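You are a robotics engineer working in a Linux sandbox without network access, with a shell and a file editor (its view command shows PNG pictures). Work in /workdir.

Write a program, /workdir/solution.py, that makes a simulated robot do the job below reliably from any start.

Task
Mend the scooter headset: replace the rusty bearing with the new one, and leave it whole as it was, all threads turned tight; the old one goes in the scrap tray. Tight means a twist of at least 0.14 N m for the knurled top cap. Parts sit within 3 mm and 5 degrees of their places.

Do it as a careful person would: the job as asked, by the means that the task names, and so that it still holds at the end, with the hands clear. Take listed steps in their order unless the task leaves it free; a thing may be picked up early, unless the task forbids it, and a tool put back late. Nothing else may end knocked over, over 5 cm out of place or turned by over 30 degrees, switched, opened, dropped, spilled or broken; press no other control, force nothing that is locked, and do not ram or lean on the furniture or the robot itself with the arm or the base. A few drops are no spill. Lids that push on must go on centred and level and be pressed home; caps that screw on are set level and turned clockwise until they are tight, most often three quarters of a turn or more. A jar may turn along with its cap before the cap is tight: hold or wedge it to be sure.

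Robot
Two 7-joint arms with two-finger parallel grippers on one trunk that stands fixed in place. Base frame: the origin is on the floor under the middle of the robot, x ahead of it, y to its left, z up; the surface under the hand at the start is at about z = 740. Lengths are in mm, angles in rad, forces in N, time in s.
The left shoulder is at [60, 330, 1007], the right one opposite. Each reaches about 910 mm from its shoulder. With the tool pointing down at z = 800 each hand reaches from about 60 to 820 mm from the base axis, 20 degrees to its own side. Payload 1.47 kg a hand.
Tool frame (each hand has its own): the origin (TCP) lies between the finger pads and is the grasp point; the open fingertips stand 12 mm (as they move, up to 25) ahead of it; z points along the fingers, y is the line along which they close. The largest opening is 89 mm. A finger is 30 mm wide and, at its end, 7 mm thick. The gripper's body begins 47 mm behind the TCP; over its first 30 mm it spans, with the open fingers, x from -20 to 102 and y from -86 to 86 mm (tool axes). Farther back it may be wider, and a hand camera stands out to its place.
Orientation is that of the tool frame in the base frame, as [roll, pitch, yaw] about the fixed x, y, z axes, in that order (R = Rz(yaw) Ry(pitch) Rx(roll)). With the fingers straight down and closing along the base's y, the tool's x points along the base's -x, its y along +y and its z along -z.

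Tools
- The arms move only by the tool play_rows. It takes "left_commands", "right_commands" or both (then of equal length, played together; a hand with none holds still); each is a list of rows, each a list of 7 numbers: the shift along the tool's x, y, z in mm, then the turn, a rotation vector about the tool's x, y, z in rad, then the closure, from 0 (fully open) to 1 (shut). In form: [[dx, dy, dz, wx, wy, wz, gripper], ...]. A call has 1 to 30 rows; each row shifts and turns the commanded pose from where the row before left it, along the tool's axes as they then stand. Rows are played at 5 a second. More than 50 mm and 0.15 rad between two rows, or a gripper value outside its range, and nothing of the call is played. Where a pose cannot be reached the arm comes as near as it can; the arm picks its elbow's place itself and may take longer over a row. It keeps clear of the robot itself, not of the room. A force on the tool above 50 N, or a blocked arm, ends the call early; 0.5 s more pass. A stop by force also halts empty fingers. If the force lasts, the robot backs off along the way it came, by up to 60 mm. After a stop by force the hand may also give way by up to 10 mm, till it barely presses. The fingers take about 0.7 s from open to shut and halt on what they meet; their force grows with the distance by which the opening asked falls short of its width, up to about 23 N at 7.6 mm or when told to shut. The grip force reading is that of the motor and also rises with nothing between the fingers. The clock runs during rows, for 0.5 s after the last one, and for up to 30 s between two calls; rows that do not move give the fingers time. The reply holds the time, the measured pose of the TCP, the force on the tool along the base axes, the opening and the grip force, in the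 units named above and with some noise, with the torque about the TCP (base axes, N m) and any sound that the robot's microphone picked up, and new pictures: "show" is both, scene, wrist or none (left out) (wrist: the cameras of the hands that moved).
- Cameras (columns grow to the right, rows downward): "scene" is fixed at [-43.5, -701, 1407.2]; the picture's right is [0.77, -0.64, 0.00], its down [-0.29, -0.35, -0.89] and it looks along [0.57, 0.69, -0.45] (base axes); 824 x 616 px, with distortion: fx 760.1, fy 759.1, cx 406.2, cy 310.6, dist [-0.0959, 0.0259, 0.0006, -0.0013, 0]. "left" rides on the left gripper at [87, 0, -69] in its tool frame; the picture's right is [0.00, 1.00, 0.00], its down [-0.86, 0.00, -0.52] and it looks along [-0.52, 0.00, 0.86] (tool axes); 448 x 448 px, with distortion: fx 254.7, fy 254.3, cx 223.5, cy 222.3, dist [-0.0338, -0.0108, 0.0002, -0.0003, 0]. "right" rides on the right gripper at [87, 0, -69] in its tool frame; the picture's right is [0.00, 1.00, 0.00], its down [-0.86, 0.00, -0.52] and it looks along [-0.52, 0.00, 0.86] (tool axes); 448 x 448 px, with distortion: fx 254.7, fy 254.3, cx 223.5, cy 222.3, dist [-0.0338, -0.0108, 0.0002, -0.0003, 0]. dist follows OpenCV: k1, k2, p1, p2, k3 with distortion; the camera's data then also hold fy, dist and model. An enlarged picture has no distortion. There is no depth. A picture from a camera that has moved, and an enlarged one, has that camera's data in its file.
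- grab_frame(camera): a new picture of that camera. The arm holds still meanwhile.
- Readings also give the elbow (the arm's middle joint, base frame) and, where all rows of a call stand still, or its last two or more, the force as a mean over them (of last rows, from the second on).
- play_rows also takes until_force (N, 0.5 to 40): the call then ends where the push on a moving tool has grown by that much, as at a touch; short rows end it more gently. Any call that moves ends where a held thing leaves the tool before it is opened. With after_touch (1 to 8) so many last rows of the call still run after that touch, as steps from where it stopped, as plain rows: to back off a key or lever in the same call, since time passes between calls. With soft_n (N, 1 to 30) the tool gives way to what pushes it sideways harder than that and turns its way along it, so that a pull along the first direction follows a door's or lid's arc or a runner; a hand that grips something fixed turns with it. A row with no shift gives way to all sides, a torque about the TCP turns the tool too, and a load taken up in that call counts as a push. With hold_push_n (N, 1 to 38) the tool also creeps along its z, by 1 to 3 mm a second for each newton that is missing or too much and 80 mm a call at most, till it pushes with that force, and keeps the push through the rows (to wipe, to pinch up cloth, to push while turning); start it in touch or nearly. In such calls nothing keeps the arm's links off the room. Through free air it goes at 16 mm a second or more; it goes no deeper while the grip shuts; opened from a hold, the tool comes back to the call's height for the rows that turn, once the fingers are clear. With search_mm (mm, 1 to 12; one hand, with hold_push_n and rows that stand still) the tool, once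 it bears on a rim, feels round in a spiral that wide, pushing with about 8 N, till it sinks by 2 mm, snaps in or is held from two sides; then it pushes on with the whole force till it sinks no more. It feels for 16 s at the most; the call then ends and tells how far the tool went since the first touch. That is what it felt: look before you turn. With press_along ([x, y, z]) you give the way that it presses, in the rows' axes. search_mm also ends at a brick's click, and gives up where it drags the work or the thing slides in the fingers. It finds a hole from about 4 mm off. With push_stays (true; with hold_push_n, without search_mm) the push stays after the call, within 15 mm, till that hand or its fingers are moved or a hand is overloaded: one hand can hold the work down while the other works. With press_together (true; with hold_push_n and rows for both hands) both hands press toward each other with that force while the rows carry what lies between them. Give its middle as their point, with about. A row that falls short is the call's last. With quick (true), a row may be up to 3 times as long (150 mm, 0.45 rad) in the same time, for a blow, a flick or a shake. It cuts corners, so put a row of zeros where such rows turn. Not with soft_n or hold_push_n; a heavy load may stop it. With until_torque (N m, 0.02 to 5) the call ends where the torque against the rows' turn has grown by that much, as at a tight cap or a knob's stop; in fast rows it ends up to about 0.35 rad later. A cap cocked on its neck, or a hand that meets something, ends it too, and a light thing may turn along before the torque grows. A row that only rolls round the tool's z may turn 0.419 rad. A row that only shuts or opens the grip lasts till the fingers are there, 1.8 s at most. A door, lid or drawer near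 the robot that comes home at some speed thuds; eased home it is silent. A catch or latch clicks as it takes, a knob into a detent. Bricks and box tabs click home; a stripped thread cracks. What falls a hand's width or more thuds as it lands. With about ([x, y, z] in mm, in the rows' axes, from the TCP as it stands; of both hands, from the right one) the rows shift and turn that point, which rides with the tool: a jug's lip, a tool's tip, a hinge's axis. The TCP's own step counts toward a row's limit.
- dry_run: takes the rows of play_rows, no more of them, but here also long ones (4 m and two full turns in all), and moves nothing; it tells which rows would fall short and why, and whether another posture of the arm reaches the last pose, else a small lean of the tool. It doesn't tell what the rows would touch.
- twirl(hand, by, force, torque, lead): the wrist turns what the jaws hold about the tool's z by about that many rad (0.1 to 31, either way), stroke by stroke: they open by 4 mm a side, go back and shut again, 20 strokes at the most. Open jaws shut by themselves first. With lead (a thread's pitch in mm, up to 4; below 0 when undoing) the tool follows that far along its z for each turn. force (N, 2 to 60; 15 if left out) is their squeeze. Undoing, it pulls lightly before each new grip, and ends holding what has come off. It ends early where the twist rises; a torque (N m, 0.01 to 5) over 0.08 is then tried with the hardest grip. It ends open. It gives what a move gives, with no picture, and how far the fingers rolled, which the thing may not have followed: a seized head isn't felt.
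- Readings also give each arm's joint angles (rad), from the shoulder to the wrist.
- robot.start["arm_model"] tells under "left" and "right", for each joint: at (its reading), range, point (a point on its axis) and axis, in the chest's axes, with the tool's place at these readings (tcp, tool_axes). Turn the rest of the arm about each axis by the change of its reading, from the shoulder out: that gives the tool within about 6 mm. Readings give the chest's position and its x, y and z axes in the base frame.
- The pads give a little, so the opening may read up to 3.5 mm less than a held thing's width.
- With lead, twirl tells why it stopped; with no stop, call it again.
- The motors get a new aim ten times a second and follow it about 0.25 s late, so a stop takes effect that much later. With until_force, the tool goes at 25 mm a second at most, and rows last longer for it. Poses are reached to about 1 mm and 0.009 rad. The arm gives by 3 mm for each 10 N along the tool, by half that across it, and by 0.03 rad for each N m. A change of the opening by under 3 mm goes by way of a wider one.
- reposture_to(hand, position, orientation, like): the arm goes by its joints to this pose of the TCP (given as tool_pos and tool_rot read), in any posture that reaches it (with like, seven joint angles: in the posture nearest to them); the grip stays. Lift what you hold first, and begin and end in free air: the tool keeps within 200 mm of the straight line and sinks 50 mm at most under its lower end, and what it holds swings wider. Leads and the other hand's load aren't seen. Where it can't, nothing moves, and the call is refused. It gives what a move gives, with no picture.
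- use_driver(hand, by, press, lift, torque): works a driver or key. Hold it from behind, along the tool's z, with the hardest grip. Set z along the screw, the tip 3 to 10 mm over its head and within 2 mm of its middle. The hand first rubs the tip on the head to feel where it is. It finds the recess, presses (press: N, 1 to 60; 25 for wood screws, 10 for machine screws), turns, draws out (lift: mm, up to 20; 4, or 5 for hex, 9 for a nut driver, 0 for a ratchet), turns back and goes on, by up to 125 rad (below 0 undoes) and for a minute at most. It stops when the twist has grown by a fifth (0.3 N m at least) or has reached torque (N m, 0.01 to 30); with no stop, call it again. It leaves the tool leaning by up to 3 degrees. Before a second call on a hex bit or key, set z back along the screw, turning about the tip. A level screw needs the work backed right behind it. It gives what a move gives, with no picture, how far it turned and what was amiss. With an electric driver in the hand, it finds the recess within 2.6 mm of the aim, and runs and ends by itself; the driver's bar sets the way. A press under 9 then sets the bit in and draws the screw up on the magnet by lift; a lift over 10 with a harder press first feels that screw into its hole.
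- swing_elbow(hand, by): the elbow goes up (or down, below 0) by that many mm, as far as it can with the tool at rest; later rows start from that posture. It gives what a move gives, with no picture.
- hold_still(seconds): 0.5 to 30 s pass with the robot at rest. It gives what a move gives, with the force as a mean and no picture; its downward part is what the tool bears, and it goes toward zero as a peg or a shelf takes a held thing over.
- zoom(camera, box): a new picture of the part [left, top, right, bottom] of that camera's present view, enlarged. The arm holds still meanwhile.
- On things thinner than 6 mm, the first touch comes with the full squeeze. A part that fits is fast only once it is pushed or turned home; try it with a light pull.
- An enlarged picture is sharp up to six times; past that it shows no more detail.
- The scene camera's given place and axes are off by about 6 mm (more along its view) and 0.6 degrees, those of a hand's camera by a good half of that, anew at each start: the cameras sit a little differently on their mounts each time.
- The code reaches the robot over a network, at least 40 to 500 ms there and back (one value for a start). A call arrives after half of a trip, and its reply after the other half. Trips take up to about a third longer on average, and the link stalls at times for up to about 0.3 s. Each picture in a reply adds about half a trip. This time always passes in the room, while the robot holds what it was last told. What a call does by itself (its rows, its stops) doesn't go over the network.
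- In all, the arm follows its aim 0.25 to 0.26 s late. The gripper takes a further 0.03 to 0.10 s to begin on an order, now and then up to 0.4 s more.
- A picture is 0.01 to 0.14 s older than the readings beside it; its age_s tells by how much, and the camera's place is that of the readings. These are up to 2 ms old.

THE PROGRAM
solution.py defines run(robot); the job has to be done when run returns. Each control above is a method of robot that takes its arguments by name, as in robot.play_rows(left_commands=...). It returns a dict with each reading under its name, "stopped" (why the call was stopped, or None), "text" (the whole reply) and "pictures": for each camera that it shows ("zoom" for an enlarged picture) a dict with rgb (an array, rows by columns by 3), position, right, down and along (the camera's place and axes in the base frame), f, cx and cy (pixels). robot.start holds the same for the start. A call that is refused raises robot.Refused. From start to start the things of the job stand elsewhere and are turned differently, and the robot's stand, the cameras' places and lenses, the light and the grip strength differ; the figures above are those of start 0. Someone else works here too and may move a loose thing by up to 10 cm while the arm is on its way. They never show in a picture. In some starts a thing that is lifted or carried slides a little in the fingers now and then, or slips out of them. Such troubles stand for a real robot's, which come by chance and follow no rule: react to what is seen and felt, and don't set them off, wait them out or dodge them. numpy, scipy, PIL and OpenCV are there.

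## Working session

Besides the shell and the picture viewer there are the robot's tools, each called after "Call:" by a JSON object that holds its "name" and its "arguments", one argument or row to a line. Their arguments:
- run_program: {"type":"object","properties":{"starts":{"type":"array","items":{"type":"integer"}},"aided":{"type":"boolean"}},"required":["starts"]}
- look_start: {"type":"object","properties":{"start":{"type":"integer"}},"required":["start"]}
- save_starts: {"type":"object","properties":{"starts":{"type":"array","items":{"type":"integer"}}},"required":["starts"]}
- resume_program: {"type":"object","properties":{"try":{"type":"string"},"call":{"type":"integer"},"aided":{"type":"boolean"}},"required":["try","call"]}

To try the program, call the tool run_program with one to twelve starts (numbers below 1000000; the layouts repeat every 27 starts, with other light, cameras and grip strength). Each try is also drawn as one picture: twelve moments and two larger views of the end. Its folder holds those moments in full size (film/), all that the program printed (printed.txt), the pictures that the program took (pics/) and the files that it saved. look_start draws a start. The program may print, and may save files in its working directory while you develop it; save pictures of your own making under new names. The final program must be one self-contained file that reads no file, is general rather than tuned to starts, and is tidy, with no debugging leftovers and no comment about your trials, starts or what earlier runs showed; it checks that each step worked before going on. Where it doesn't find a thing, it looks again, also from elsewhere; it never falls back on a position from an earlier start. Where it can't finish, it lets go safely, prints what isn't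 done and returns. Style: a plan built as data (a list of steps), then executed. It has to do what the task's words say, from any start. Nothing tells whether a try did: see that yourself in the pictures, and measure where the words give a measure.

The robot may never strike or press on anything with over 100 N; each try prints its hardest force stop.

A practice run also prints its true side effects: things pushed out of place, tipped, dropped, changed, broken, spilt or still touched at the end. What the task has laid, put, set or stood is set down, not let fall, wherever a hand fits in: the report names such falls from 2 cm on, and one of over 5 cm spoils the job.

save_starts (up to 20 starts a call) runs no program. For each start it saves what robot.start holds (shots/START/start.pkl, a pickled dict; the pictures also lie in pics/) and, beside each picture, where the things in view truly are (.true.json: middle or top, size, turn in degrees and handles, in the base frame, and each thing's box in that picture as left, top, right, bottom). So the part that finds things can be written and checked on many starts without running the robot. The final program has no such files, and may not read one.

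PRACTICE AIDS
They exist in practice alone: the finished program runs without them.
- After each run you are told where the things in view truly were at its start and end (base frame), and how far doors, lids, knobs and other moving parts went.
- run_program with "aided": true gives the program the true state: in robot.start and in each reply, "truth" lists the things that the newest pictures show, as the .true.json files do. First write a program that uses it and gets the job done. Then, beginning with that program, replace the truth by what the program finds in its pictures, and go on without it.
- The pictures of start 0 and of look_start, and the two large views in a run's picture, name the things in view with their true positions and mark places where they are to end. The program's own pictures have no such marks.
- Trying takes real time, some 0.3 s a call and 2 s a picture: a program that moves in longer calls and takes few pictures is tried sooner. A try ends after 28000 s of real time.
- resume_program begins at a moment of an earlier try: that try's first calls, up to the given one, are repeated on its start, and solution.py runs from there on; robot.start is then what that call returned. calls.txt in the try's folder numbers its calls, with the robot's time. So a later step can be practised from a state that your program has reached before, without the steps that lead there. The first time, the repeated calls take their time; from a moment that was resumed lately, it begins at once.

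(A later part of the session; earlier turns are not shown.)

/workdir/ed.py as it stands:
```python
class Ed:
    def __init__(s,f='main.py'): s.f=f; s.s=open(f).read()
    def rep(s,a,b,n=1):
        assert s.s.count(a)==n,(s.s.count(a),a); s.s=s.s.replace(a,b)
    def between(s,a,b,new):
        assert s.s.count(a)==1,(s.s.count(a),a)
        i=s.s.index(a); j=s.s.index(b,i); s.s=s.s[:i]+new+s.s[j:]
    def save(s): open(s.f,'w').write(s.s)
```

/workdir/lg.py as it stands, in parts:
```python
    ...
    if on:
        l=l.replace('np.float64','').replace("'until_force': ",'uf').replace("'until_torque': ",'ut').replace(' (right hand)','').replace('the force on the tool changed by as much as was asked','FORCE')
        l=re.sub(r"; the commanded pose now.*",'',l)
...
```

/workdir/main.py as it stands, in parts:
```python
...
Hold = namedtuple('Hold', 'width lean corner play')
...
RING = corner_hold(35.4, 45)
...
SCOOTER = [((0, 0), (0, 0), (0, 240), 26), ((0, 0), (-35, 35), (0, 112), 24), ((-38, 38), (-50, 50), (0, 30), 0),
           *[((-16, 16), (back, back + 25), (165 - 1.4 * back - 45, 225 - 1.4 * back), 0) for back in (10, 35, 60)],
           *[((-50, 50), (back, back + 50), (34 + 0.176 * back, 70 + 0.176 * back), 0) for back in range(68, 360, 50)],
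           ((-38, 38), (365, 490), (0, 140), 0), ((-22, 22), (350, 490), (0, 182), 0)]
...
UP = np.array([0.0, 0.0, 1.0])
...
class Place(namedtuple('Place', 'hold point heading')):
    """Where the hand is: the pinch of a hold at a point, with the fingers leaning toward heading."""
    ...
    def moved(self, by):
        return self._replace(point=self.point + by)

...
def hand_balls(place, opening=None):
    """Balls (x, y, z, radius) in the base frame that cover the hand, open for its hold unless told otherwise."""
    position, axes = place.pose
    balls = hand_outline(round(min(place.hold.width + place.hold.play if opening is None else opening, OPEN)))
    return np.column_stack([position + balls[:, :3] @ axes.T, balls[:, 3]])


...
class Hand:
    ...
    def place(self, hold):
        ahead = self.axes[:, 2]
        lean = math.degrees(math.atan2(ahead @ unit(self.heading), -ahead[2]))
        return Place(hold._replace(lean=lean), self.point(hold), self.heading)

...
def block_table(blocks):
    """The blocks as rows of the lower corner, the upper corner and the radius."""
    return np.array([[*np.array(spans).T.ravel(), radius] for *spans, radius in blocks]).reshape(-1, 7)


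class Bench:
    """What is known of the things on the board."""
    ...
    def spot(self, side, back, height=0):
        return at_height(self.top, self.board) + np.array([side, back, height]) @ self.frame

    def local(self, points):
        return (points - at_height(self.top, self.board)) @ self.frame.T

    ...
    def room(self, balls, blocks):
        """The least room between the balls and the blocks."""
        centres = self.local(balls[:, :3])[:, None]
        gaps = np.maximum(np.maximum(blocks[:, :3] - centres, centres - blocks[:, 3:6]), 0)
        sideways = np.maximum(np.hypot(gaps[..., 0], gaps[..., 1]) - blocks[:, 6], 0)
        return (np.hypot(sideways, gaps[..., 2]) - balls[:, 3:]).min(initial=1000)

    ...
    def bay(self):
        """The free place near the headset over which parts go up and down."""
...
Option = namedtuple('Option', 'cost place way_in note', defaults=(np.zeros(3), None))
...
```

```bash
cd /workdir && grep -n -A2 "option.*, -45.0, \|option.*,-45.0," runs/*/log.txt | grep -v "^--" | sed -e 's/np.float64//g' | cut -c1-250 | head -90
```

```text
runs/021_start106/log.txt:521:      option (16, [88.7, 45.0, -15.0, 0.0], [336.7, -45.0, 801.3], 90, [0.0, 0.0, 0.0], None) cpu 0.2
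runs/021_start106/log.txt-522-434 PIC 52 inspect<locate:gold
runs/021_start106/log.txt-523-      spots gold spacer 
runs/021_start107/log.txt:575:      option (19, [37.0, -45.0, -15.0, 18.0], [372.4, -27.1, 779.8], 55, [-0.0, -0.0, -22.2], None) cpu 0.2
runs/021_start107/log.txt-576-462 t814.8 lay_down:centring<pick_up:centring 10 {'until_force': 2.5} p[387.9, -4.3, 785.7] h54.9 w37.3 F[0.23, 0.29, -0.21] T-0.01 q[-1.94, -0.96, 2.59, 1.32, 0.25, 1.74, -0.34, 181, -93, 1139] ['hardest press of base, 
runs/021_start107/log.txt-577-463 t816.3 lay_down:centring<pick_up:centring 3  p[387.9, -4.3, 785.8] h54.9 w55.3 F[0.07, 0.14, 0.01] T0.03 q[-1.94, -0.96, 2.59, 1.32, 0.25, 1.74, -0.34, 181, -93, 1139] ['hardest press of base, trunk or arm so far: 53
runs/024_start102/log.txt:209:      option (16, [38.0, -45.0, -15.0, 18.0], [472.6, -73.5, 779.3], 85, [-0.0, -0.0, -22.2], None) cpu 0.5
runs/024_start102/log.txt-210-171 t319.8 lay_down:top<pick_up:top 10 {'until_force': 2.5} p[473.9, -45.0, 785.9] h85.1 w37.5 F[-0.11, -0.13, -0.39] T0.0 q[0.52, 0.9, 0.44, 1.39, -0.72, 1.68, -0.35, 275, -181, 1153] 
runs/024_start102/log.txt-211-172 t321.3 lay_down:top<pick_up:top 3  p[473.9, -45.0, 785.9] h85.1 w55.8 F[0.07, 0.0, -0.02] T-0.01 q[0.52, 0.9, 0.44, 1.39, -0.72, 1.68, -0.35, 275, -181, 1153] 
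runs/024_start104/log.txt:404:      option (41, [37.0, -45.0, -15.0, 18.0], [469.3, -16.6, 779.1], -60, [-0.0, -0.0, -22.2], None) cpu 0.4
runs/024_start104/log.txt-405-332 t580.4 lay_down:centring<pick_up:centring 10 {'until_force': 2.5} p[483.9, -40.9, 785.0] h-60.0 w37.3 F[-0.04, 0.06, -0.25] T-0.01 q[-0.3, 0.7, 0.7, 1.97, 0.46, 0.84, 1.0, 278, -361, 1206] 
runs/024_start104/log.txt-406-333 t581.8 lay_down:centring<pick_up:centring 3  p[483.9, -40.8, 785.0] h-60.0 w55.1 F[-0.24, -0.07, 0.03] T-0.01 q[-0.3, 0.7, 0.7, 1.97, 0.46, 0.84, 1.0, 278, -361, 1206] 
runs/024_start106/log.txt:335:      option (16, [88.6, 45.0, -15.0, 0.0], [334.6, -45.0, 802.3], 91, [0.0, 0.0, 0.0], None) cpu 0.1
runs/024_start106/log.txt-336-283 PIC 31 inspect<locate:dust
runs/024_start106/log.txt-337-      spots dust cover [348.6, -54.0, 762.3]
runs/026_start115/log.txt:826:      option (6, [38.0, -45.0, -15.0, 18.0], [469.6, -73.5, 779.8], 90, [-0.0, -0.0, -22.2], None) cpu 0.5
runs/026_start115/log.txt-827-652 t1050.6 lay_down:top<pick_up:top 10 {'until_force': 2.5} p[469.0, -45.2, 786.0] h90.2 w38.1 F[0.35, -0.03, -0.29] T-0.01 q[1.08, 0.82, -0.32, 1.51, -0.29, 1.44, -0.66, 193, -117, 1171] 
runs/026_start115/log.txt-828-653 t1052.1 lay_down:top<pick_up:top 3  p[469.0, -45.2, 786.0] h90.2 w55.6 F[0.06, 0.05, -0.17] T0.0 q[1.08, 0.82, -0.32, 1.51, -0.29, 1.44, -0.66, 193, -117, 1171] 
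runs/026_start120/log.txt:208:      option (6, [38.0, -45.0, -15.0, 18.0], [372.5, -74.8, 779.5], 90, [-0.0, -0.0, -22.2], None) cpu 0.6
runs/026_start120/log.txt-209-173 t350.5 lay_down:top<pick_up:top 10 {'until_force': 2.5} p[371.2, -49.1, 787.0] h89.8 w37.4 F[-0.07, -0.46, -0.29] T0.03 q[0.78, 0.62, 0.21, 1.81, -0.51, 1.46, -0.32, 202, -172, 1215] 
runs/026_start120/log.txt-210-174 t352.1 lay_down:top<pick_up:top 3  p[371.2, -49.0, 786.1] h89.8 w55.2 F[0.02, 0.01, 0.04] T0.03 q[0.78, 0.62, 0.21, 1.81, -0.52, 1.46, -0.31, 202, -174, 1216] 
runs/026_start120/log.txt:381:      option (1, [54.1, -45.0, 0.0, 18.0], [371.8, -34.2, 770.5], 161, [-0.0, -0.0, -31.2], None) cpu 0.5
runs/026_start120/log.txt-382-301 t579.5 lay_down:bar<pick_up:bar 12 {'until_force': 2.5} p[357.2, -30.3, 789.3] h160.7 w53.8 F[0.37, -0.03, 0.38] T-0.03 q[-0.86, -0.58, 1.94, 2.53, -0.68, 0.4, -1.0, -20, -164, 1239] 
runs/026_start120/log.txt-383-302 t581.3 lay_down:bar<pick_up:bar 3  p[357.2, -30.3, 789.3] h160.8 w72.0 F[0.26, -0.1, 0.01] T-0.01 q[-0.87, -0.58, 1.95, 2.52, -0.68, 0.41, -1.01, -18, -161, 1241] 
runs/027_start310/log.txt:1070:      option (13, [37.0, -45.0, -15.0, 18.0], [374.2, -174.5, 780.1], 95, [-0.0, -0.0, -22.2], None) cpu 0.3
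runs/027_start310/log.txt-1071-915 t1799.0 lay_down:centring<pick_up:centring 10 {'until_force': 2.5} p[371.8, -147.9, 786.6] h95.0 w36.6 F[-0.15, 0.06, 0.14] T0.0 q[0.83, 0.39, 0.01, 2.19, -0.58, 1.23, -0.43, 167, -212, 1259] 
runs/027_start310/log.txt-1072-916 t1800.8 lay_down:centring<pick_up:centring 3  p[371.8, -147.9, 786.7] h95.0 w54.9 F[-0.15, -0.12, 0.07] T0.0 q[0.83, 0.39, 0.01, 2.19, -0.58, 1.23, -0.43, 167, -212, 1259] 
runs/027_start313/log.txt:459:      option (51, [37.0, -45.0, -15.0, 18.0], [437.3, -35.7, 779.5], -55, [-0.0, -0.0, -22.2], None) cpu 0.4
runs/027_start313/log.txt-460-380 t681.4 lay_down:centring<pick_up:centring 10 {'until_force': 2.5} p[453.1, -58.9, 785.8] h-55.1 w37.2 F[-0.25, 0.09, -0.02] T0.02 q[-2.14, -0.7, 2.32, 1.97, 1.22, 1.45, 0.49, 207, -166, 1206] 
runs/027_start313/log.txt-461-381 t682.8 lay_down:centring<pick_up:centring 3  p[453.0, -58.9, 785.7] h-54.6 w54.8 F[0.01, 0.03, 0.13] T-0.04 q[-2.14, -0.71, 2.32, 1.96, 1.22, 1.46, 0.49, 206, -169, 1208] 
runs/031_start321/log.txt:355:      option (109, [48.0, -45.0, -15.0, 18.0], [384.0, 232.7, 780.3], -60, [-0.0, -0.0, -21.3], None) cpu 0.4
runs/031_start321/log.txt-356-295 t537.4 lay_down:dust<pick_up:dust 9 {'until_force': 2.5} p[397.6, 210.1, 788.2] h-60.3 w47.9 F[-0.04, -0.02, -0.01] T0.02 q[-1.93, -0.79, 2.62, 1.67, 1.43, 1.09, 0.96, 166, -111, 1181] 
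runs/031_start321/log.txt-357-296 t538.8 lay_down:dust<pick_up:dust 3  p[397.6, 210.1, 788.3] h-60.2 w65.9 F[0.01, 0.04, -0.1] T0.02 q[-1.93, -0.79, 2.62, 1.67, 1.43, 1.09, 0.96, 166, -111, 1181] 
runs/032_start130/log.txt:435:      option (118, [37.0, -45.0, -15.0, 18.0], [385.3, -334.5, 780.0], 60, [-0.0, -0.0, -22.2], None) cpu 0.4
runs/032_start130/log.txt-436-348 t615.8 lay_down:centring<pick_up:centring 9 {'until_force': 2.5} p[400.1, -310.6, 788.0] h60.0 w36.7 F[0.12, 0.21, -0.17] T0.03 q[0.08, 0.39, 0.29, 2.2, -0.58, 1.31, -0.29, 218, -302, 1263] 
runs/032_start130/log.txt-437-349 t617.3 lay_down:centring<pick_up:centring 3  p[400.1, -310.6, 788.1] h60.0 w55.0 F[-0.05, 0.15, -0.16] T-0.01 q[0.08, 0.39, 0.29, 2.2, -0.58, 1.31, -0.29, 218, -302, 1263] 
runs/032_start317/log.txt:724:      option (44, [48.0, -45.0, -15.0, 18.0], [436.5, -74.8, 780.9], 70, [-0.0, -0.0, -21.3], None) cpu 0.5
runs/032_start317/log.txt-725-491 t927.5 lay_down:dust<pick_up:dust 10 {'until_force': 2.5} p[445.0, -50.1, 786.7] h70.3 w47.4 F[-0.12, 0.31, -0.21] T0.03 q[1.25, 0.97, -0.68, 1.4, 0.13, 1.6, -0.65, 175, -91, 1137] 
runs/032_start317/log.txt-726-492 t929.0 lay_down:dust<pick_up:dust 3  p[445.0, -50.1, 786.8] h70.3 w65.5 F[-0.03, 0.05, -0.31] T-0.03 q[1.25, 0.97, -0.68, 1.4, 0.13, 1.6, -0.65, 175, -91, 1137] 
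runs/033_start132/log.txt:577:      option (142, [37.0, -45.0, -15.0, 18.0], [382.5, -360.6, 779.8], 55, [-0.0, -0.0, -22.2], None) cpu 0.4
runs/033_start132/log.txt-578-464 t786.4 lay_down:centring<pick_up:centring 8 {'until_force': 2.5} p[400.0, -339.3, 790.0] h55.1 w36.9 F[-0.09, -0.38, -0.19] T0.01 q[-0.92, 1.32, 1.47, 2.1, -1.24, 2.13, 0.21, 273, -526, 1074] 
runs/033_start132/log.txt-579-465 t787.8 lay_down:centring<pick_up:centring 3  p[400.0, -339.3, 790.0] h55.1 w55.1 F[0.09, 0.03, 0.07] T0.0 q[-0.92, 1.32, 1.47, 2.1, -1.24, 2.13, 0.21, 273, -526, 1074] 
runs/033_start134/log.txt:386:      option (51, [48.0, -45.0, -15.0, 18.0], [373.3, -64.6, 780.5], 75, [-0.0, -0.0, -21.3], None) cpu 0.5
runs/033_start134/log.txt-387-309 t597.7 lay_down:dust<pick_up:dust 10 {'until_force': 2.5} p[380.8, -39.7, 784.8] h74.9 w46.8 F[0.23, -0.12, 0.14] T-0.03 q[0.82, 0.72, 0.1, 1.62, -0.34, 1.56, -0.25, 216, -158, 1194] 
runs/033_start134/log.txt-388-310 t599.2 lay_down:dust<pick_up:dust 3  p[381.1, -40.0, 785.1] h74.9 w65.2 F[0.21, 0.04, -0.07] T-0.01 q[0.82, 0.72, 0.1, 1.62, -0.34, 1.57, -0.25, 216, -158, 1194] 
runs/033_start136/log.txt:1022:      option (9, [38.0, -45.0, -15.0, 18.0], [371.9, 24.6, 779.6], 125, [-0.0, -0.0, -22.2], None) cpu 0.6
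runs/033_start136/log.txt-1023-830 t1394.6 lay_down:top<pick_up:top 10 {'until_force': 2.5} p[355.8, 47.7, 785.3] h125.3 w37.8 F[0.0, -0.4, -0.28] T0.02 q[1.03, 0.63, 0.18, 1.8, -0.76, 1.34, -0.55, 163, -142, 1214] 
runs/033_start136/log.txt-1024-831 t1396.0 lay_down:top<pick_up:top 3  p[355.8, 47.7, 785.3] h125.3 w55.6 F[0.03, 0.14, 0.06] T0.0 q[1.03, 0.63, 0.18, 1.8, -0.76, 1.34, -0.55, 163, -142, 1214] 
runs/033_start317/log.txt:363:      option (18, [48.0, -45.0, -15.0, 18.0], [472.6, -96.4, 780.7], 95, [-0.0, -0.0, -21.3], None) cpu 0.4
runs/033_start317/log.txt-364-293 t551.0 lay_down:dust<pick_up:dust 10 {'until_force': 2.5} p[469.2, -70.5, 786.2] h94.9 w47.8 F[0.06, -0.04, -0.06] T0.0 q[1.0, 0.71, -0.22, 1.67, -0.44, 1.34, -0.64, 191, -143, 1197] 
runs/033_start317/log.txt-365-294 t552.5 lay_down:dust<pick_up:dust 3  p[469.2, -70.5, 786.2] h94.9 w65.8 F[-0.09, 0.06, 0.0] T-0.01 q[1.0, 0.71, -0.22, 1.67, -0.44, 1.34, -0.64, 191, -143, 1197] 
runs/034_start135/log.txt:877:      option (20, [37.0, -45.0, -15.0, 18.0], [320.6, -6.7, 779.9], 80, [-0.0, -0.0, -22.2], None) cpu 0.4
runs/034_start135/log.txt-878-573 t1267.8 lay_down:centring<pick_up:centring 10 {'until_force': 2.5} p[325.6, 20.4, 786.7] h80.1 w36.7 F[-0.18, 0.09, -0.15] T-0.01 q[0.59, 0.87, 0.63, 1.52, -0.59, 1.74, 0.0, 251, -166, 1161] 
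runs/034_start135/log.txt-879-574 t1269.3 lay_down:centring<pick_up:centring 3  p[325.7, 20.4, 786.8] h80.1 w54.9 F[0.13, -0.14, 0.11] T-0.01 q[0.59, 0.87, 0.63, 1.52, -0.59, 1.74, 0.0, 251, -166, 1161] 
runs/034_start138/log.txt:820:      option (9, [48.0, -45.0, -15.0, 18.0], [472.0, 26.0, 780.3], 105, [-0.0, -0.0, -21.3], None) cpu 0.5
runs/034_start138/log.txt-821-554 t1011.5 lay_down:dust<pick_up:dust 10 {'until_force': 2.5} p[465.7, 52.7, 785.5] h105.1 w47.6 F[-0.06, -0.08, -0.33] T0.01 q[1.26, 1.0, -0.44, 1.24, -0.24, 1.47, -0.83, 162, -76, 1125] 
runs/034_start138/log.txt-822-555 t1012.9 lay_down:dust<pick_up:dust 3  p[465.7, 52.7, 785.5] h105.1 w65.5 F[-0.01, -0.1, 0.05] T0.01 q[1.26, 1.0, -0.44, 1.24, -0.24, 1.47, -0.83, 162, -76, 1125] 
runs/034_start140/log.txt:448:      option (87, [48.0, -45.0, -15.0, 18.0], [285.0, -344.9, 780.2], 60, [-0.0, -0.0, -21.3], None) cpu 0.4
runs/034_start140/log.txt-449-350 t632.3 lay_down:dust<pick_up:dust 11 {'until_force': 2.5} p[299.3, -321.2, 784.6] h59.9 w47.6 F[0.43, -0.64, 0.84] T0.01 q[1.04, 0.18, -0.61, 2.57, -0.38, 1.12, -0.36, 135, -262, 1288] ["stopped in row 11 (right hand
runs/034_start140/log.txt-450-351 t633.3 lay_down:dust<pick_up:dust 2  p[299.3, -321.2, 784.6] h59.9 w47.6 F[-0.34, -0.1, 0.26] T-0.01 q[1.04, 0.18, -0.61, 2.57, -0.38, 1.12, -0.36, 135, -262, 1288] 
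runs/034_start142/log.txt:431:      option (18, [48.0, -45.0, -15.0, 18.0], [469.1, -94.0, 779.8], 130, [-0.0, -0.0, -21.3], None) cpu 0.5
runs/034_start142/log.txt-432-332 t617.5 lay_down:dust<pick_up:dust 10 {'until_force': 2.5} p[453.8, -75.2, 785.1] h129.9 w46.7 F[-0.01, 0.13, -0.7] T-0.01 q[0.63, 0.47, 0.26, 2.11, -1.06, 1.1, -0.62, 194, -216, 1247] 
runs/034_start142/log.txt-433-333 t619.0 lay_down:dust<pick_up:dust 3  p[453.8, -75.1, 785.1] h129.9 w64.5 F[-0.13, 0.01, -0.16] T0.0 q[0.63, 0.47, 0.26, 2.11, -1.06, 1.1, -0.62, 194, -216, 1247] 
runs/036_start337/log.txt:619:      option (27, [38.0, -45.0, -15.0, 18.0], [373.1, -276.5, 779.6], 90, [-0.0, -0.0, -22.2], None) cpu 0.4
runs/036_start337/log.txt-620-528 t848.6 lay_down:top<pick_up:top 10 {'until_force': 2.5} p[373.9, -249.8, 786.5] h90.0 w37.3 F[0.04, 0.1, -0.32] T-0.01 q[-0.26, 0.41, 0.9, 2.38, -0.92, 1.33, -0.25, 208, -327, 1261] 
runs/036_start337/log.txt-621-529 t850.0 lay_down:top<pick_up:top 3  p[373.9, -249.8, 786.5] h90.0 w55.2 F[0.1, -0.21, -0.11] T0.02 q[-0.26, 0.41, 0.9, 2.38, -0.92, 1.33, -0.25, 208, -327, 1261] 
runs/036_start340/log.txt:572:      option (6, [38.0, -45.0, -15.0, 18.0], [469.9, -72.5, 779.7], 105, [-0.0, -0.0, -22.2], None) cpu 0.4
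runs/036_start340/log.txt-573-489 t886.9 lay_down:top<pick_up:top 10 {'until_force': 2.5} p[461.7, -46.0, 786.8] h105.0 w37.5 F[-0.02, 0.0, -0.63] T0.01 q[0.66, 0.7, 0.28, 1.7, -0.78, 1.43, -0.52, 231, -181, 1198] 
runs/036_start340/log.txt-574-490 t888.5 lay_down:top<pick_up:top 3  p[461.7, -46.0, 786.8] h105.0 w55.6 F[-0.1, 0.12, -0.14] T0.01 q[0.66, 0.7, 0.28, 1.7, -0.78, 1.43, -0.52, 231, -181, 1198] 
runs/040_start144/log.txt:186:      option (68, [38.0, -45.0, -15.0, 18.0], [327.5, -446.7, 779.2], 65, [-0.0, -0.0, -22.2], None) cpu 0.5
runs/040_start144/log.txt-187-151 t325.6 lay_down:top<pick_up:top 11 {'until_force': 2.5} p[340.1, -420.8, 788.2] h65.2 w37.0 F[0.4, 0.0, -0.9] T-0.01 q[1.2, 0.26, -1.07, 2.6, -0.55, 0.92, -0.58, 138, -256, 1286] ['stops so far: 1, the hardest at 50 
runs/040_start144/log.txt-188-152 t326.7 lay_down:top<pick_up:top 2  p[339.8, -421.3, 788.2] h65.3 w37.0 F[-0.13, 0.24, -0.35] T0.01 q[1.2, 0.26, -1.07, 2.6, -0.55, 0.92, -0.59, 138, -256, 1286] ['stops so far: 1, the hardest at 50 N']
runs/040_start144/log.txt:264:      option (43, [38.0, -45.0, -15.0, 18.0], [325.7, -306.7, 779.2], 85, [-0.0, -0.0, -22.2], None) cpu 0.4
runs/040_start144/log.txt-265-217 t444.1 lay_down:top<pick_up:top 10 {'until_force': 2.5} p[327.3, -278.6, 786.0] h84.6 w37.9 F[-0.17, -0.02, -0.34] T0.03 q[-0.09, 0.19, 0.7, 2.56, -0.74, 1.17, -0.28, 154, -305, 1288] ['stops so far: 1, the hardest a
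runs/040_start144/log.txt-266-218 t445.5 lay_down:top<pick_up:top 3  p[327.3, -278.6, 786.0] h84.6 w56.5 F[-0.17, 0.3, -0.03] T0.0 q[-0.09, 0.19, 0.7, 2.56, -0.74, 1.17, -0.28, 154, -305, 1288] ['stops so far: 1, the hardest at 50 N']
runs/040_start145/log.txt:238:      option (130, [54.1, -45.0, 0.0, 18.0], [355.9, -362.0, 770.7], 110, [-0.0, -0.0, -31.2], None) cpu 1.9
runs/040_start145/log.txt-239-189 t389.7 lay_down:bar<pick_up:bar 13 {'until_force': 2.5} p[350.2, -346.7, 789.0] h109.8 w53.5 F[-0.8, 1.4, -0.1] T-0.01 q[0.26, -0.06, 0.15, 2.83, -1.17, 0.86, -0.5, 91, -314, 1302] ["stopped in row 12 (right hand): t
runs/040_start145/log.txt-240-190 t390.7 lay_down:bar<pick_up:bar 2  p[350.2, -346.7, 789.0] h109.8 w53.5 F[-0.21, 0.32, 0.08] T0.02 q[0.26, -0.06, 0.15, 2.83, -1.17, 0.86, -0.5, 91, -314, 1302] 
```

```bash
cd /workdir && sed -n 1,30p runs/040_start144/log.txt | cut -c1-200; sed -n 1,60p mock.py | cut -c1-160
```

```text
1 t2.1 rest_left_arm reposture_to  p[361.1, -151.3, 1206.1] h180.0 w88.7 F[-0.4, -0.4, -0.3] T0.0 q[1.14, -0.36, -0.43, 1.66, -0.15, 1.81, -2.44, 52, -394, 1297] 
2 t4.1 find_headset reposture_to  p[400.3, -156.4, 1227.4] h90.1 w88.7 F[-0.4, 0.6, 0.3] T-0.01 q[0.04, -0.42, -0.04, 1.91, 0.77, 1.62, -1.51, -11, -335, 1295] 
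3 t5.1 find_headset 2  p[400.3, -156.7, 1227.3] h90.1 w88.7 F[-0.07, 0.08, 0.02] T0.0 q[0.05, -0.42, -0.04, 1.91, 0.77, 1.62, -1.51, -11, -337, 1298] 
4 t6.4 find_headset 3  p[400.2, -156.8, 1228.5] h90.1 w88.7 F[0.09, 0.07, 0.3] T0.01 q[0.05, -0.42, -0.04, 1.91, 0.77, 1.62, -1.51, -6, -335, 1296] 
5 PIC 0 find_headset
6 t8.2 find_headset 5  p[509.4, -146.9, 1208.1] h89.7 w88.7 F[0.92, 0.16, -0.27] T0.01 q[0.07, -0.08, -0.04, 1.64, 0.78, 1.55, -1.55, 92, -332, 1304] 
7 PIC 1 find_headset
      white_balance [1.26 1.26 1.32]
8 t10.3 find_headset 6  p[475.9, -2.0, 1148.2] h89.9 w88.7 F[0.14, 0.07, -0.15] T-0.03 q[0.23, -0.12, 0.16, 1.88, 0.82, 1.16, -1.43, 76, -320, 1304] 
9 PIC 2 find_headset
      spots top cap [479.5, 18.4, 1056.1]
      fit_circles [476.38, 15.4, 1075.67] d[-3.1, -3.0, 19.6] share 0.77
11 t12.5 go<calibrate:top 5  p[477.1, 8.5, 1133.4] h89.9 w88.7 F[0.3, -0.08, -0.21] T-0.06 q[0.24, -0.09, 0.18, 1.89, 0.82, 1.12, -1.44, 82, -315, 1307] 
12 t13.7 calibrate:top<find_headset 3  p[476.2, 8.2, 1126.0] h90.4 w88.7 F[0.0, 0.12, -0.35] T0.02 q[0.24, -0.1, 0.18, 1.92, 0.83, 1.11, -1.47, 82, -315, 1307] 
13 PIC 3 calibrate:top<find_headset
14 t15.8 calibrate:top<find_headset 6  p[476.5, 19.5, 1117.8] h89.4 w88.7 F[-0.09, 0.35, 0.26] T0.03 q[0.31, 0.06, 0.28, 1.62, 0.28, 1.28, -1.03, 121, -294, 1294] 
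15 PIC 4 calibrate:top<find_headset
16 t19.6 calibrate:top<find_headset 15  p[479.4, 13.8, 1119.2] h-10.2 w88.7 F[-0.05, -0.39, 0.03] T-0.02 q[0.4, 0.06, 0.42, 1.62, -0.33, 1.28, 1.06, 111, -285, 1299] 
17 PIC 5 calibrate:top<find_headset
18 t21.6 calibrate:top<find_headset 6  p[469.8, 17.5, 1125.8] h-15.3 w88.7 F[0.06, -0.04, 0.09] T-0.01 q[0.46, -0.06, 0.5, 1.86, -0.78, 1.15, 1.49, 74, -295, 1300] 
19 PIC 6 calibrate:top<find_headset
20 t24.4 calibrate:top<find_headset 10  p[478.7, 17.0, 1118.4] h39.4 w88.7 F[0.15, -0.09, -0.2] T0.01 q[0.5, -0.05, 0.19, 1.78, 0.01, 1.06, -0.0, 85, -307, 1305] 
21 PIC 7 calibrate:top<find_headset
      fit_circles [476.26, 15.61, 1074.99] d[-0.1, 0.2, -0.7] share 0.71
      fit_circles [476.11, 17.54, 1075.83] d[-0.3, 2.1, 0.2] share 0.70
      fit_circles [477.11, 9.73, 1083.28] d[0.7, -5.7, 7.6] share 0.54
      fit_circles [470.42, 10.55, 1075.08] d[-6.0, -4.8, -0.6] share 0.69
      fit_circles [476.15, 12.99, 1075.74] d[-0.2, -2.4, 0.1] share 0.76
      solve_mount [-4.16  1.72  5.89] [-0.05 -0.12  0.08] [ 471.62   15.07 1071.3 ] miss 1.00
      fit_circles [471.65, 15.18, 1069.22] d[0.0, 0.1, -2.1] share 0.63
import pickle, sys, time, glob, json, collections, random
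from multiprocessing import Pool
import main as m
from main import *
START=pickle.load(open('shots/0/start.pkl','rb'))
class Fake:
    class Refused(Exception): pass
    def __init__(s):
        s.start=START; s.arm=Arm(START); s.q=np.array(START['right_joint angles']); s.w=89; s.width=0; s.short=0; s.dist=0; s.unw=0; s.qs=[]
    def go(s,p,R):
        for _ in range(30):
            P,X,A=s.arm.bent(s.q); e=np.append((p-P[-1])/300,Rotation.from_matrix(R@A.T).as_rotvec())
            if np.linalg.norm(e)<1e-3: return
            J=np.hstack([np.cross(X,P[-1]-P[:-1])/300,X]); d=J@np.linalg.solve(J.T@J+1e-5*np.eye(6),e)
            s.q=np.clip(s.q+d/max(1,np.abs(d).max()/0.2),s.arm.limits[:,0]-.03,s.arm.limits[:,1]+.03)
        s.short+=1
    def state(s):
        P,X,A=s.arm.bent(s.q); s.qs.append(s.q)
        return {'right_tool_pos':P[-1],'right_tool_rot':Rotation.from_matrix(A).as_euler('xyz'),'right_ft_force':[0,0,0],'right_wrist_torque':[0,0,0],'right_gri
    def play_rows(s,right_commands,**k):
        P,X,R=s.arm.bent(s.q); p=P[-1]
        for r in right_commands:
            if np.any(r[:6]):
                p=p+R@np.array(r[:3]); R=R@Rotation.from_rotvec(r[3:6]).as_matrix(); s.go(p,R)
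                if s.width: s.dist+=np.linalg.norm(r[:3])
            s.w=max(89*(1-r[6]),s.width)
        return s.state()
    def dry_run(s,**k): return {'text':''}
    def reposture_to(s,hand,position,orientation,like):
        s.unw+=1; s.q=np.array(like,float); P,X,A=s.arm.bent(s.q); R=Rotation.from_euler('xyz',orientation).as_matrix(); rv=Rotation.from_matrix(R@A.T).as_rotve
        for t in np.linspace(0,1,20): s.go(P[-1]+t*(np.array(position)-P[-1]),Rotation.from_rotvec(t*rv).as_matrix()@A)
        return s.state()
def settle(part,mid,A,ground):
    tilt=angle_between(A[:,2],UP); hz=lambda v: at_height(v,0)/np.linalg.norm(v[:2])
    if part is CLAMP:
        if tilt<45 or tilt>135: return Rest(at_height(mid,ground+20),UP*np.sign(90-tilt),hz(A[:,0]),tilt<45)
        ax=hz(A[:,2]); side=np.cross(UP,ax); sp=math.degrees(math.atan2(A[:,0]@side,-A[2,0]))
        sp=0 if abs(sp)<15 else 180 if abs(sp)>165 else math.copysign(70,sp)
        return Rest(at_height(mid,ground+(32 if sp==0 else 20)),ax,-UP*math.cos(math.radians(sp))+side*math.sin(math.radians(sp)))
    if part is CAP:
        if tilt<15: return Rest(at_height(mid,ground+19),UP,None,True)
        if tilt<80: return Rest(at_height(mid,ground+17.7),UP*math.cos(.7156)+hz(A[:,2])*math.sin(.7156))
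    if tilt<78: return Rest(at_height(mid,ground+part.body/2),UP,None,True)
    if tilt>102: return Rest(at_height(mid,ground+part.body/2),UP if part.underside is None else -UP,None,part.underside is None)
    return Rest(at_height(mid,ground+part.hold.width/2),hz(A[:,2]))
def axes_of(r):
    x=r.lugs if r.lugs is not None else np.cross(r.axis,[.6,.8,0.01]); x=x/np.linalg.norm(x); return np.array([x,np.cross(r.axis,x),r.axis]).T
Hand.look_at=lambda *a: True
class J(Job):
    def locate(s,part,failed=()):
        s.ease_arm(); r=s.truth[part]
        if failed: raise Mishap("out of reach")
        if not s.inspect(at_height(r.middle,s.bench.ground(r.middle)+part.height),100,(40,100,180,270)): raise Mishap('no view')
        s.bench.lying[part]=r; return r
    def close_on(s,part,place,slack=0):
        h=s.hand; h.move(place,step=10); s.robot.width=place.hold.width; h.grasp(part,place.hold,slack)
        r=s.truth[part]; s.rel=(h.axes.T@(r.middle-h.position),h.axes.T@axes_of(r)); s.log.append(('grip',round(place.heading),place.hold.lean,round(place.hold.
    def lay_down(s,lean,heading,distance=0,used=()):
        part=s.hand.load; so=s.hand.set_opening
        def opening(o):
```

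```bash
cd /workdir && cat > t40.py <<'E'
from main import *
import re,glob
def rooms(b,place):
    balls=hand_balls(place,place.hold.width)
    blocks=block_table(SCOOTER)
    out=[(round(b.room(balls[i:i+1],blocks),1),i) for i in range(len(balls))]
    return sorted(out)[:4]
b=Bench(np.array([471.6,15.1,1057.5]))
p=Place(Hold(38,-45,-15,18),np.array([327.5,-446.7,781.5]),65)
print(b.board,b.local(p.point),rooms(b,p)); print(np.round(np.c_[b.local(hand_balls(p,38)[:,:3]),hand_balls(p,38)[:,3]]))
for back in (-100,0,100,200,300,400):
  for side in (115,150):
    p=Place(RING,b.spot(side,back,2),90); print(side,back,rooms(b,p)[:2])
E
python3 t40.py
```

```text
752.5 [144.1 461.8  29. ] [(np.float64(2.0), 18), (np.float64(3.6), 19), (np.float64(4.4), 15), (np.float64(14.1), 13)]
[[162. 447.  29.   4.]
 [121. 466.  29.   4.]
 [159. 440.  21.   4.]
 [118. 459.  21.   4.]
 [156. 433.  13.   4.]
 [115. 452.  13.   4.]
 [157. 434.  37.   8.]
 [114. 454.  37.   8.]
 [153. 425.  28.   8.]
 [110. 445.  28.   8.]
 [154. 407.  53.  17.]
 [ 96. 434.  53.  17.]
 [162. 383.  72.  20.]
 [ 72. 424.  72.  20.]
 [138. 366.  98.  32.]
 [ 74. 395.  98.  32.]
 [ 85. 334.  24.  20.]
 [ 88. 343.  62.  20.]
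 [ 95. 357. 124.  43.]
 [ 77. 318. 166.  45.]
 [ 59. 278. 210.  58.]]
115 -100 [(np.float64(24.0), 15), (np.float64(25.9), 13)]
150 -100 [(np.float64(53.6), 13), (np.float64(59.0), 15)]
115 0 [(np.float64(-0.3), 15), (np.float64(9.6), 13)]
150 0 [(np.float64(33.8), 15), (np.float64(37.1), 13)]
115 100 [(np.float64(-3.5), 13), (np.float64(-2.0), 15)]
150 100 [(np.float64(31.5), 13), (np.float64(33.0), 15)]
115 200 [(np.float64(-2.5), 13), (np.float64(-2.0), 15)]
150 200 [(np.float64(31.8), 13), (np.float64(33.0), 15)]
115 300 [(np.float64(-2.0), 15), (np.float64(8.6), 13)]
150 300 [(np.float64(33.0), 15), (np.float64(36.6), 13)]
115 400 [(np.float64(8.5), 13), (np.float64(10.0), 15)]
150 400 [(np.float64(43.5), 13), (np.float64(45.0), 15)]
```

View /workdir/runs/040_start144/film/05_360s.png

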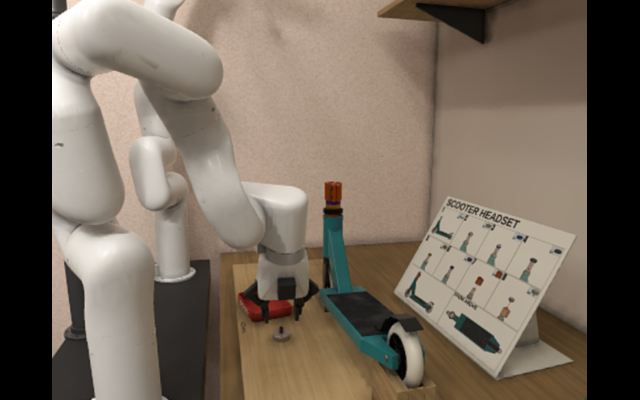

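```bash
cd /workdir && python3 - <<'E'
from ed import Ed
e=Ed()
e.rep("""        bench, part, bay = self.bench, self.hand.load, self.bench.bay()
        wanted = part.hold.width / 2 + (35""","""        bench, part, bay, scooter = self.bench, self.hand.load, self.bench.bay(), block_table(SCOOTER)
        wanted = part.hold.width / 2 + (35""")
e.rep("""                rise = bench.board - lowest
                yield Option(cost + 0.015 * turn ** 2, place.moved(rise * UP), (rise - 50) * UP)
""","""                rise = bench.board - lowest
                crowding = 20 * max(0, 15 - bench.room(balls + (0, 0, rise, 0), scooter))
                yield Option(cost + crowding + 0.015 * turn ** 2, place.moved(rise * UP), (rise - 50) * UP)
""")
e.save()
E
cp main.py main_v7f.py; awk 'length>120' main.py | wc -l; time OMP_NUM_THREADS=1 python3 mock.py "list(range(200,320))" 2>&1 | tail -12 | cut -c1-250
```

```text
0
Counter({('top cap', 'ok'): 36, ('bar clamp', 'ok'): 34, ('centring ring', 'ok'): 15, ('gold spacer', 'ok'): 15, ('dust cover', 'ok'): 15, ('centring ring', 'out of reach'): 2, ('dust cover', 'out of reach'): 1, ('bar clamp', 'out of reach'): 1, ('to
grips Counter({2: 50, 3: 33, 1: 24, 4: 7, 7: 1}) dist [ 844.  1639.8 4052. ] cpu [3. 4. 6.] short 2
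202 centring ring out of reach [571.0, 66.0] [-10.0, 81.0] 90 23 0 0 3 4 ['outofreach','outofreach','outofreach']
228 centring ring out of reach [621.0, 16.0] [-28.0, 92.0] 180 37 0 0 3 6 ['outofreach','outofreach','outofreach']
253 dust cover out of reach [471.0, 16.0] [27.0, 206.0] 0 62 0 0 4 6 ['outofreach','outofreach','outofreach']
269 top cap ok [571.0, 66.0] [217.0, -113.0] 41 50 2 687 1 1 [('grip',36,60,38),('lay',71,19,[150.0,-2.0]),('grip',90,20,38)]
285 bar clamp ok [471.0, -34.0] [59.0, 142.0] 90 51 29 4052 5 6 [('grip',-15,60,40),('lay',-50,60,[150.0,220.0]),'tofitsaim',('grip',130,20,40),('lay',-25,20,[115.0,120.0]),('grip',155,0,40),('lay',0,0,[150.0,-240.0])]
300 bar clamp out of reach [471.0, -34.0] [56.0, 229.0] 90 63 0 0 4 4 ['outofreach','outofreach','outofreach']
304 top cap out of reach [521.0, -34.0] [7.0, 143.0] 180 50 0 0 3 3 ['outofreach','outofreach','outofreach']
real	2m57.936s
user	5m45.691s
sys	0m0.129s
```

```bash
cd /workdir && cp main.py solution.py && python3 -c "import ast;ast.parse(open('solution.py').read())"
```

```text
(no output)
```

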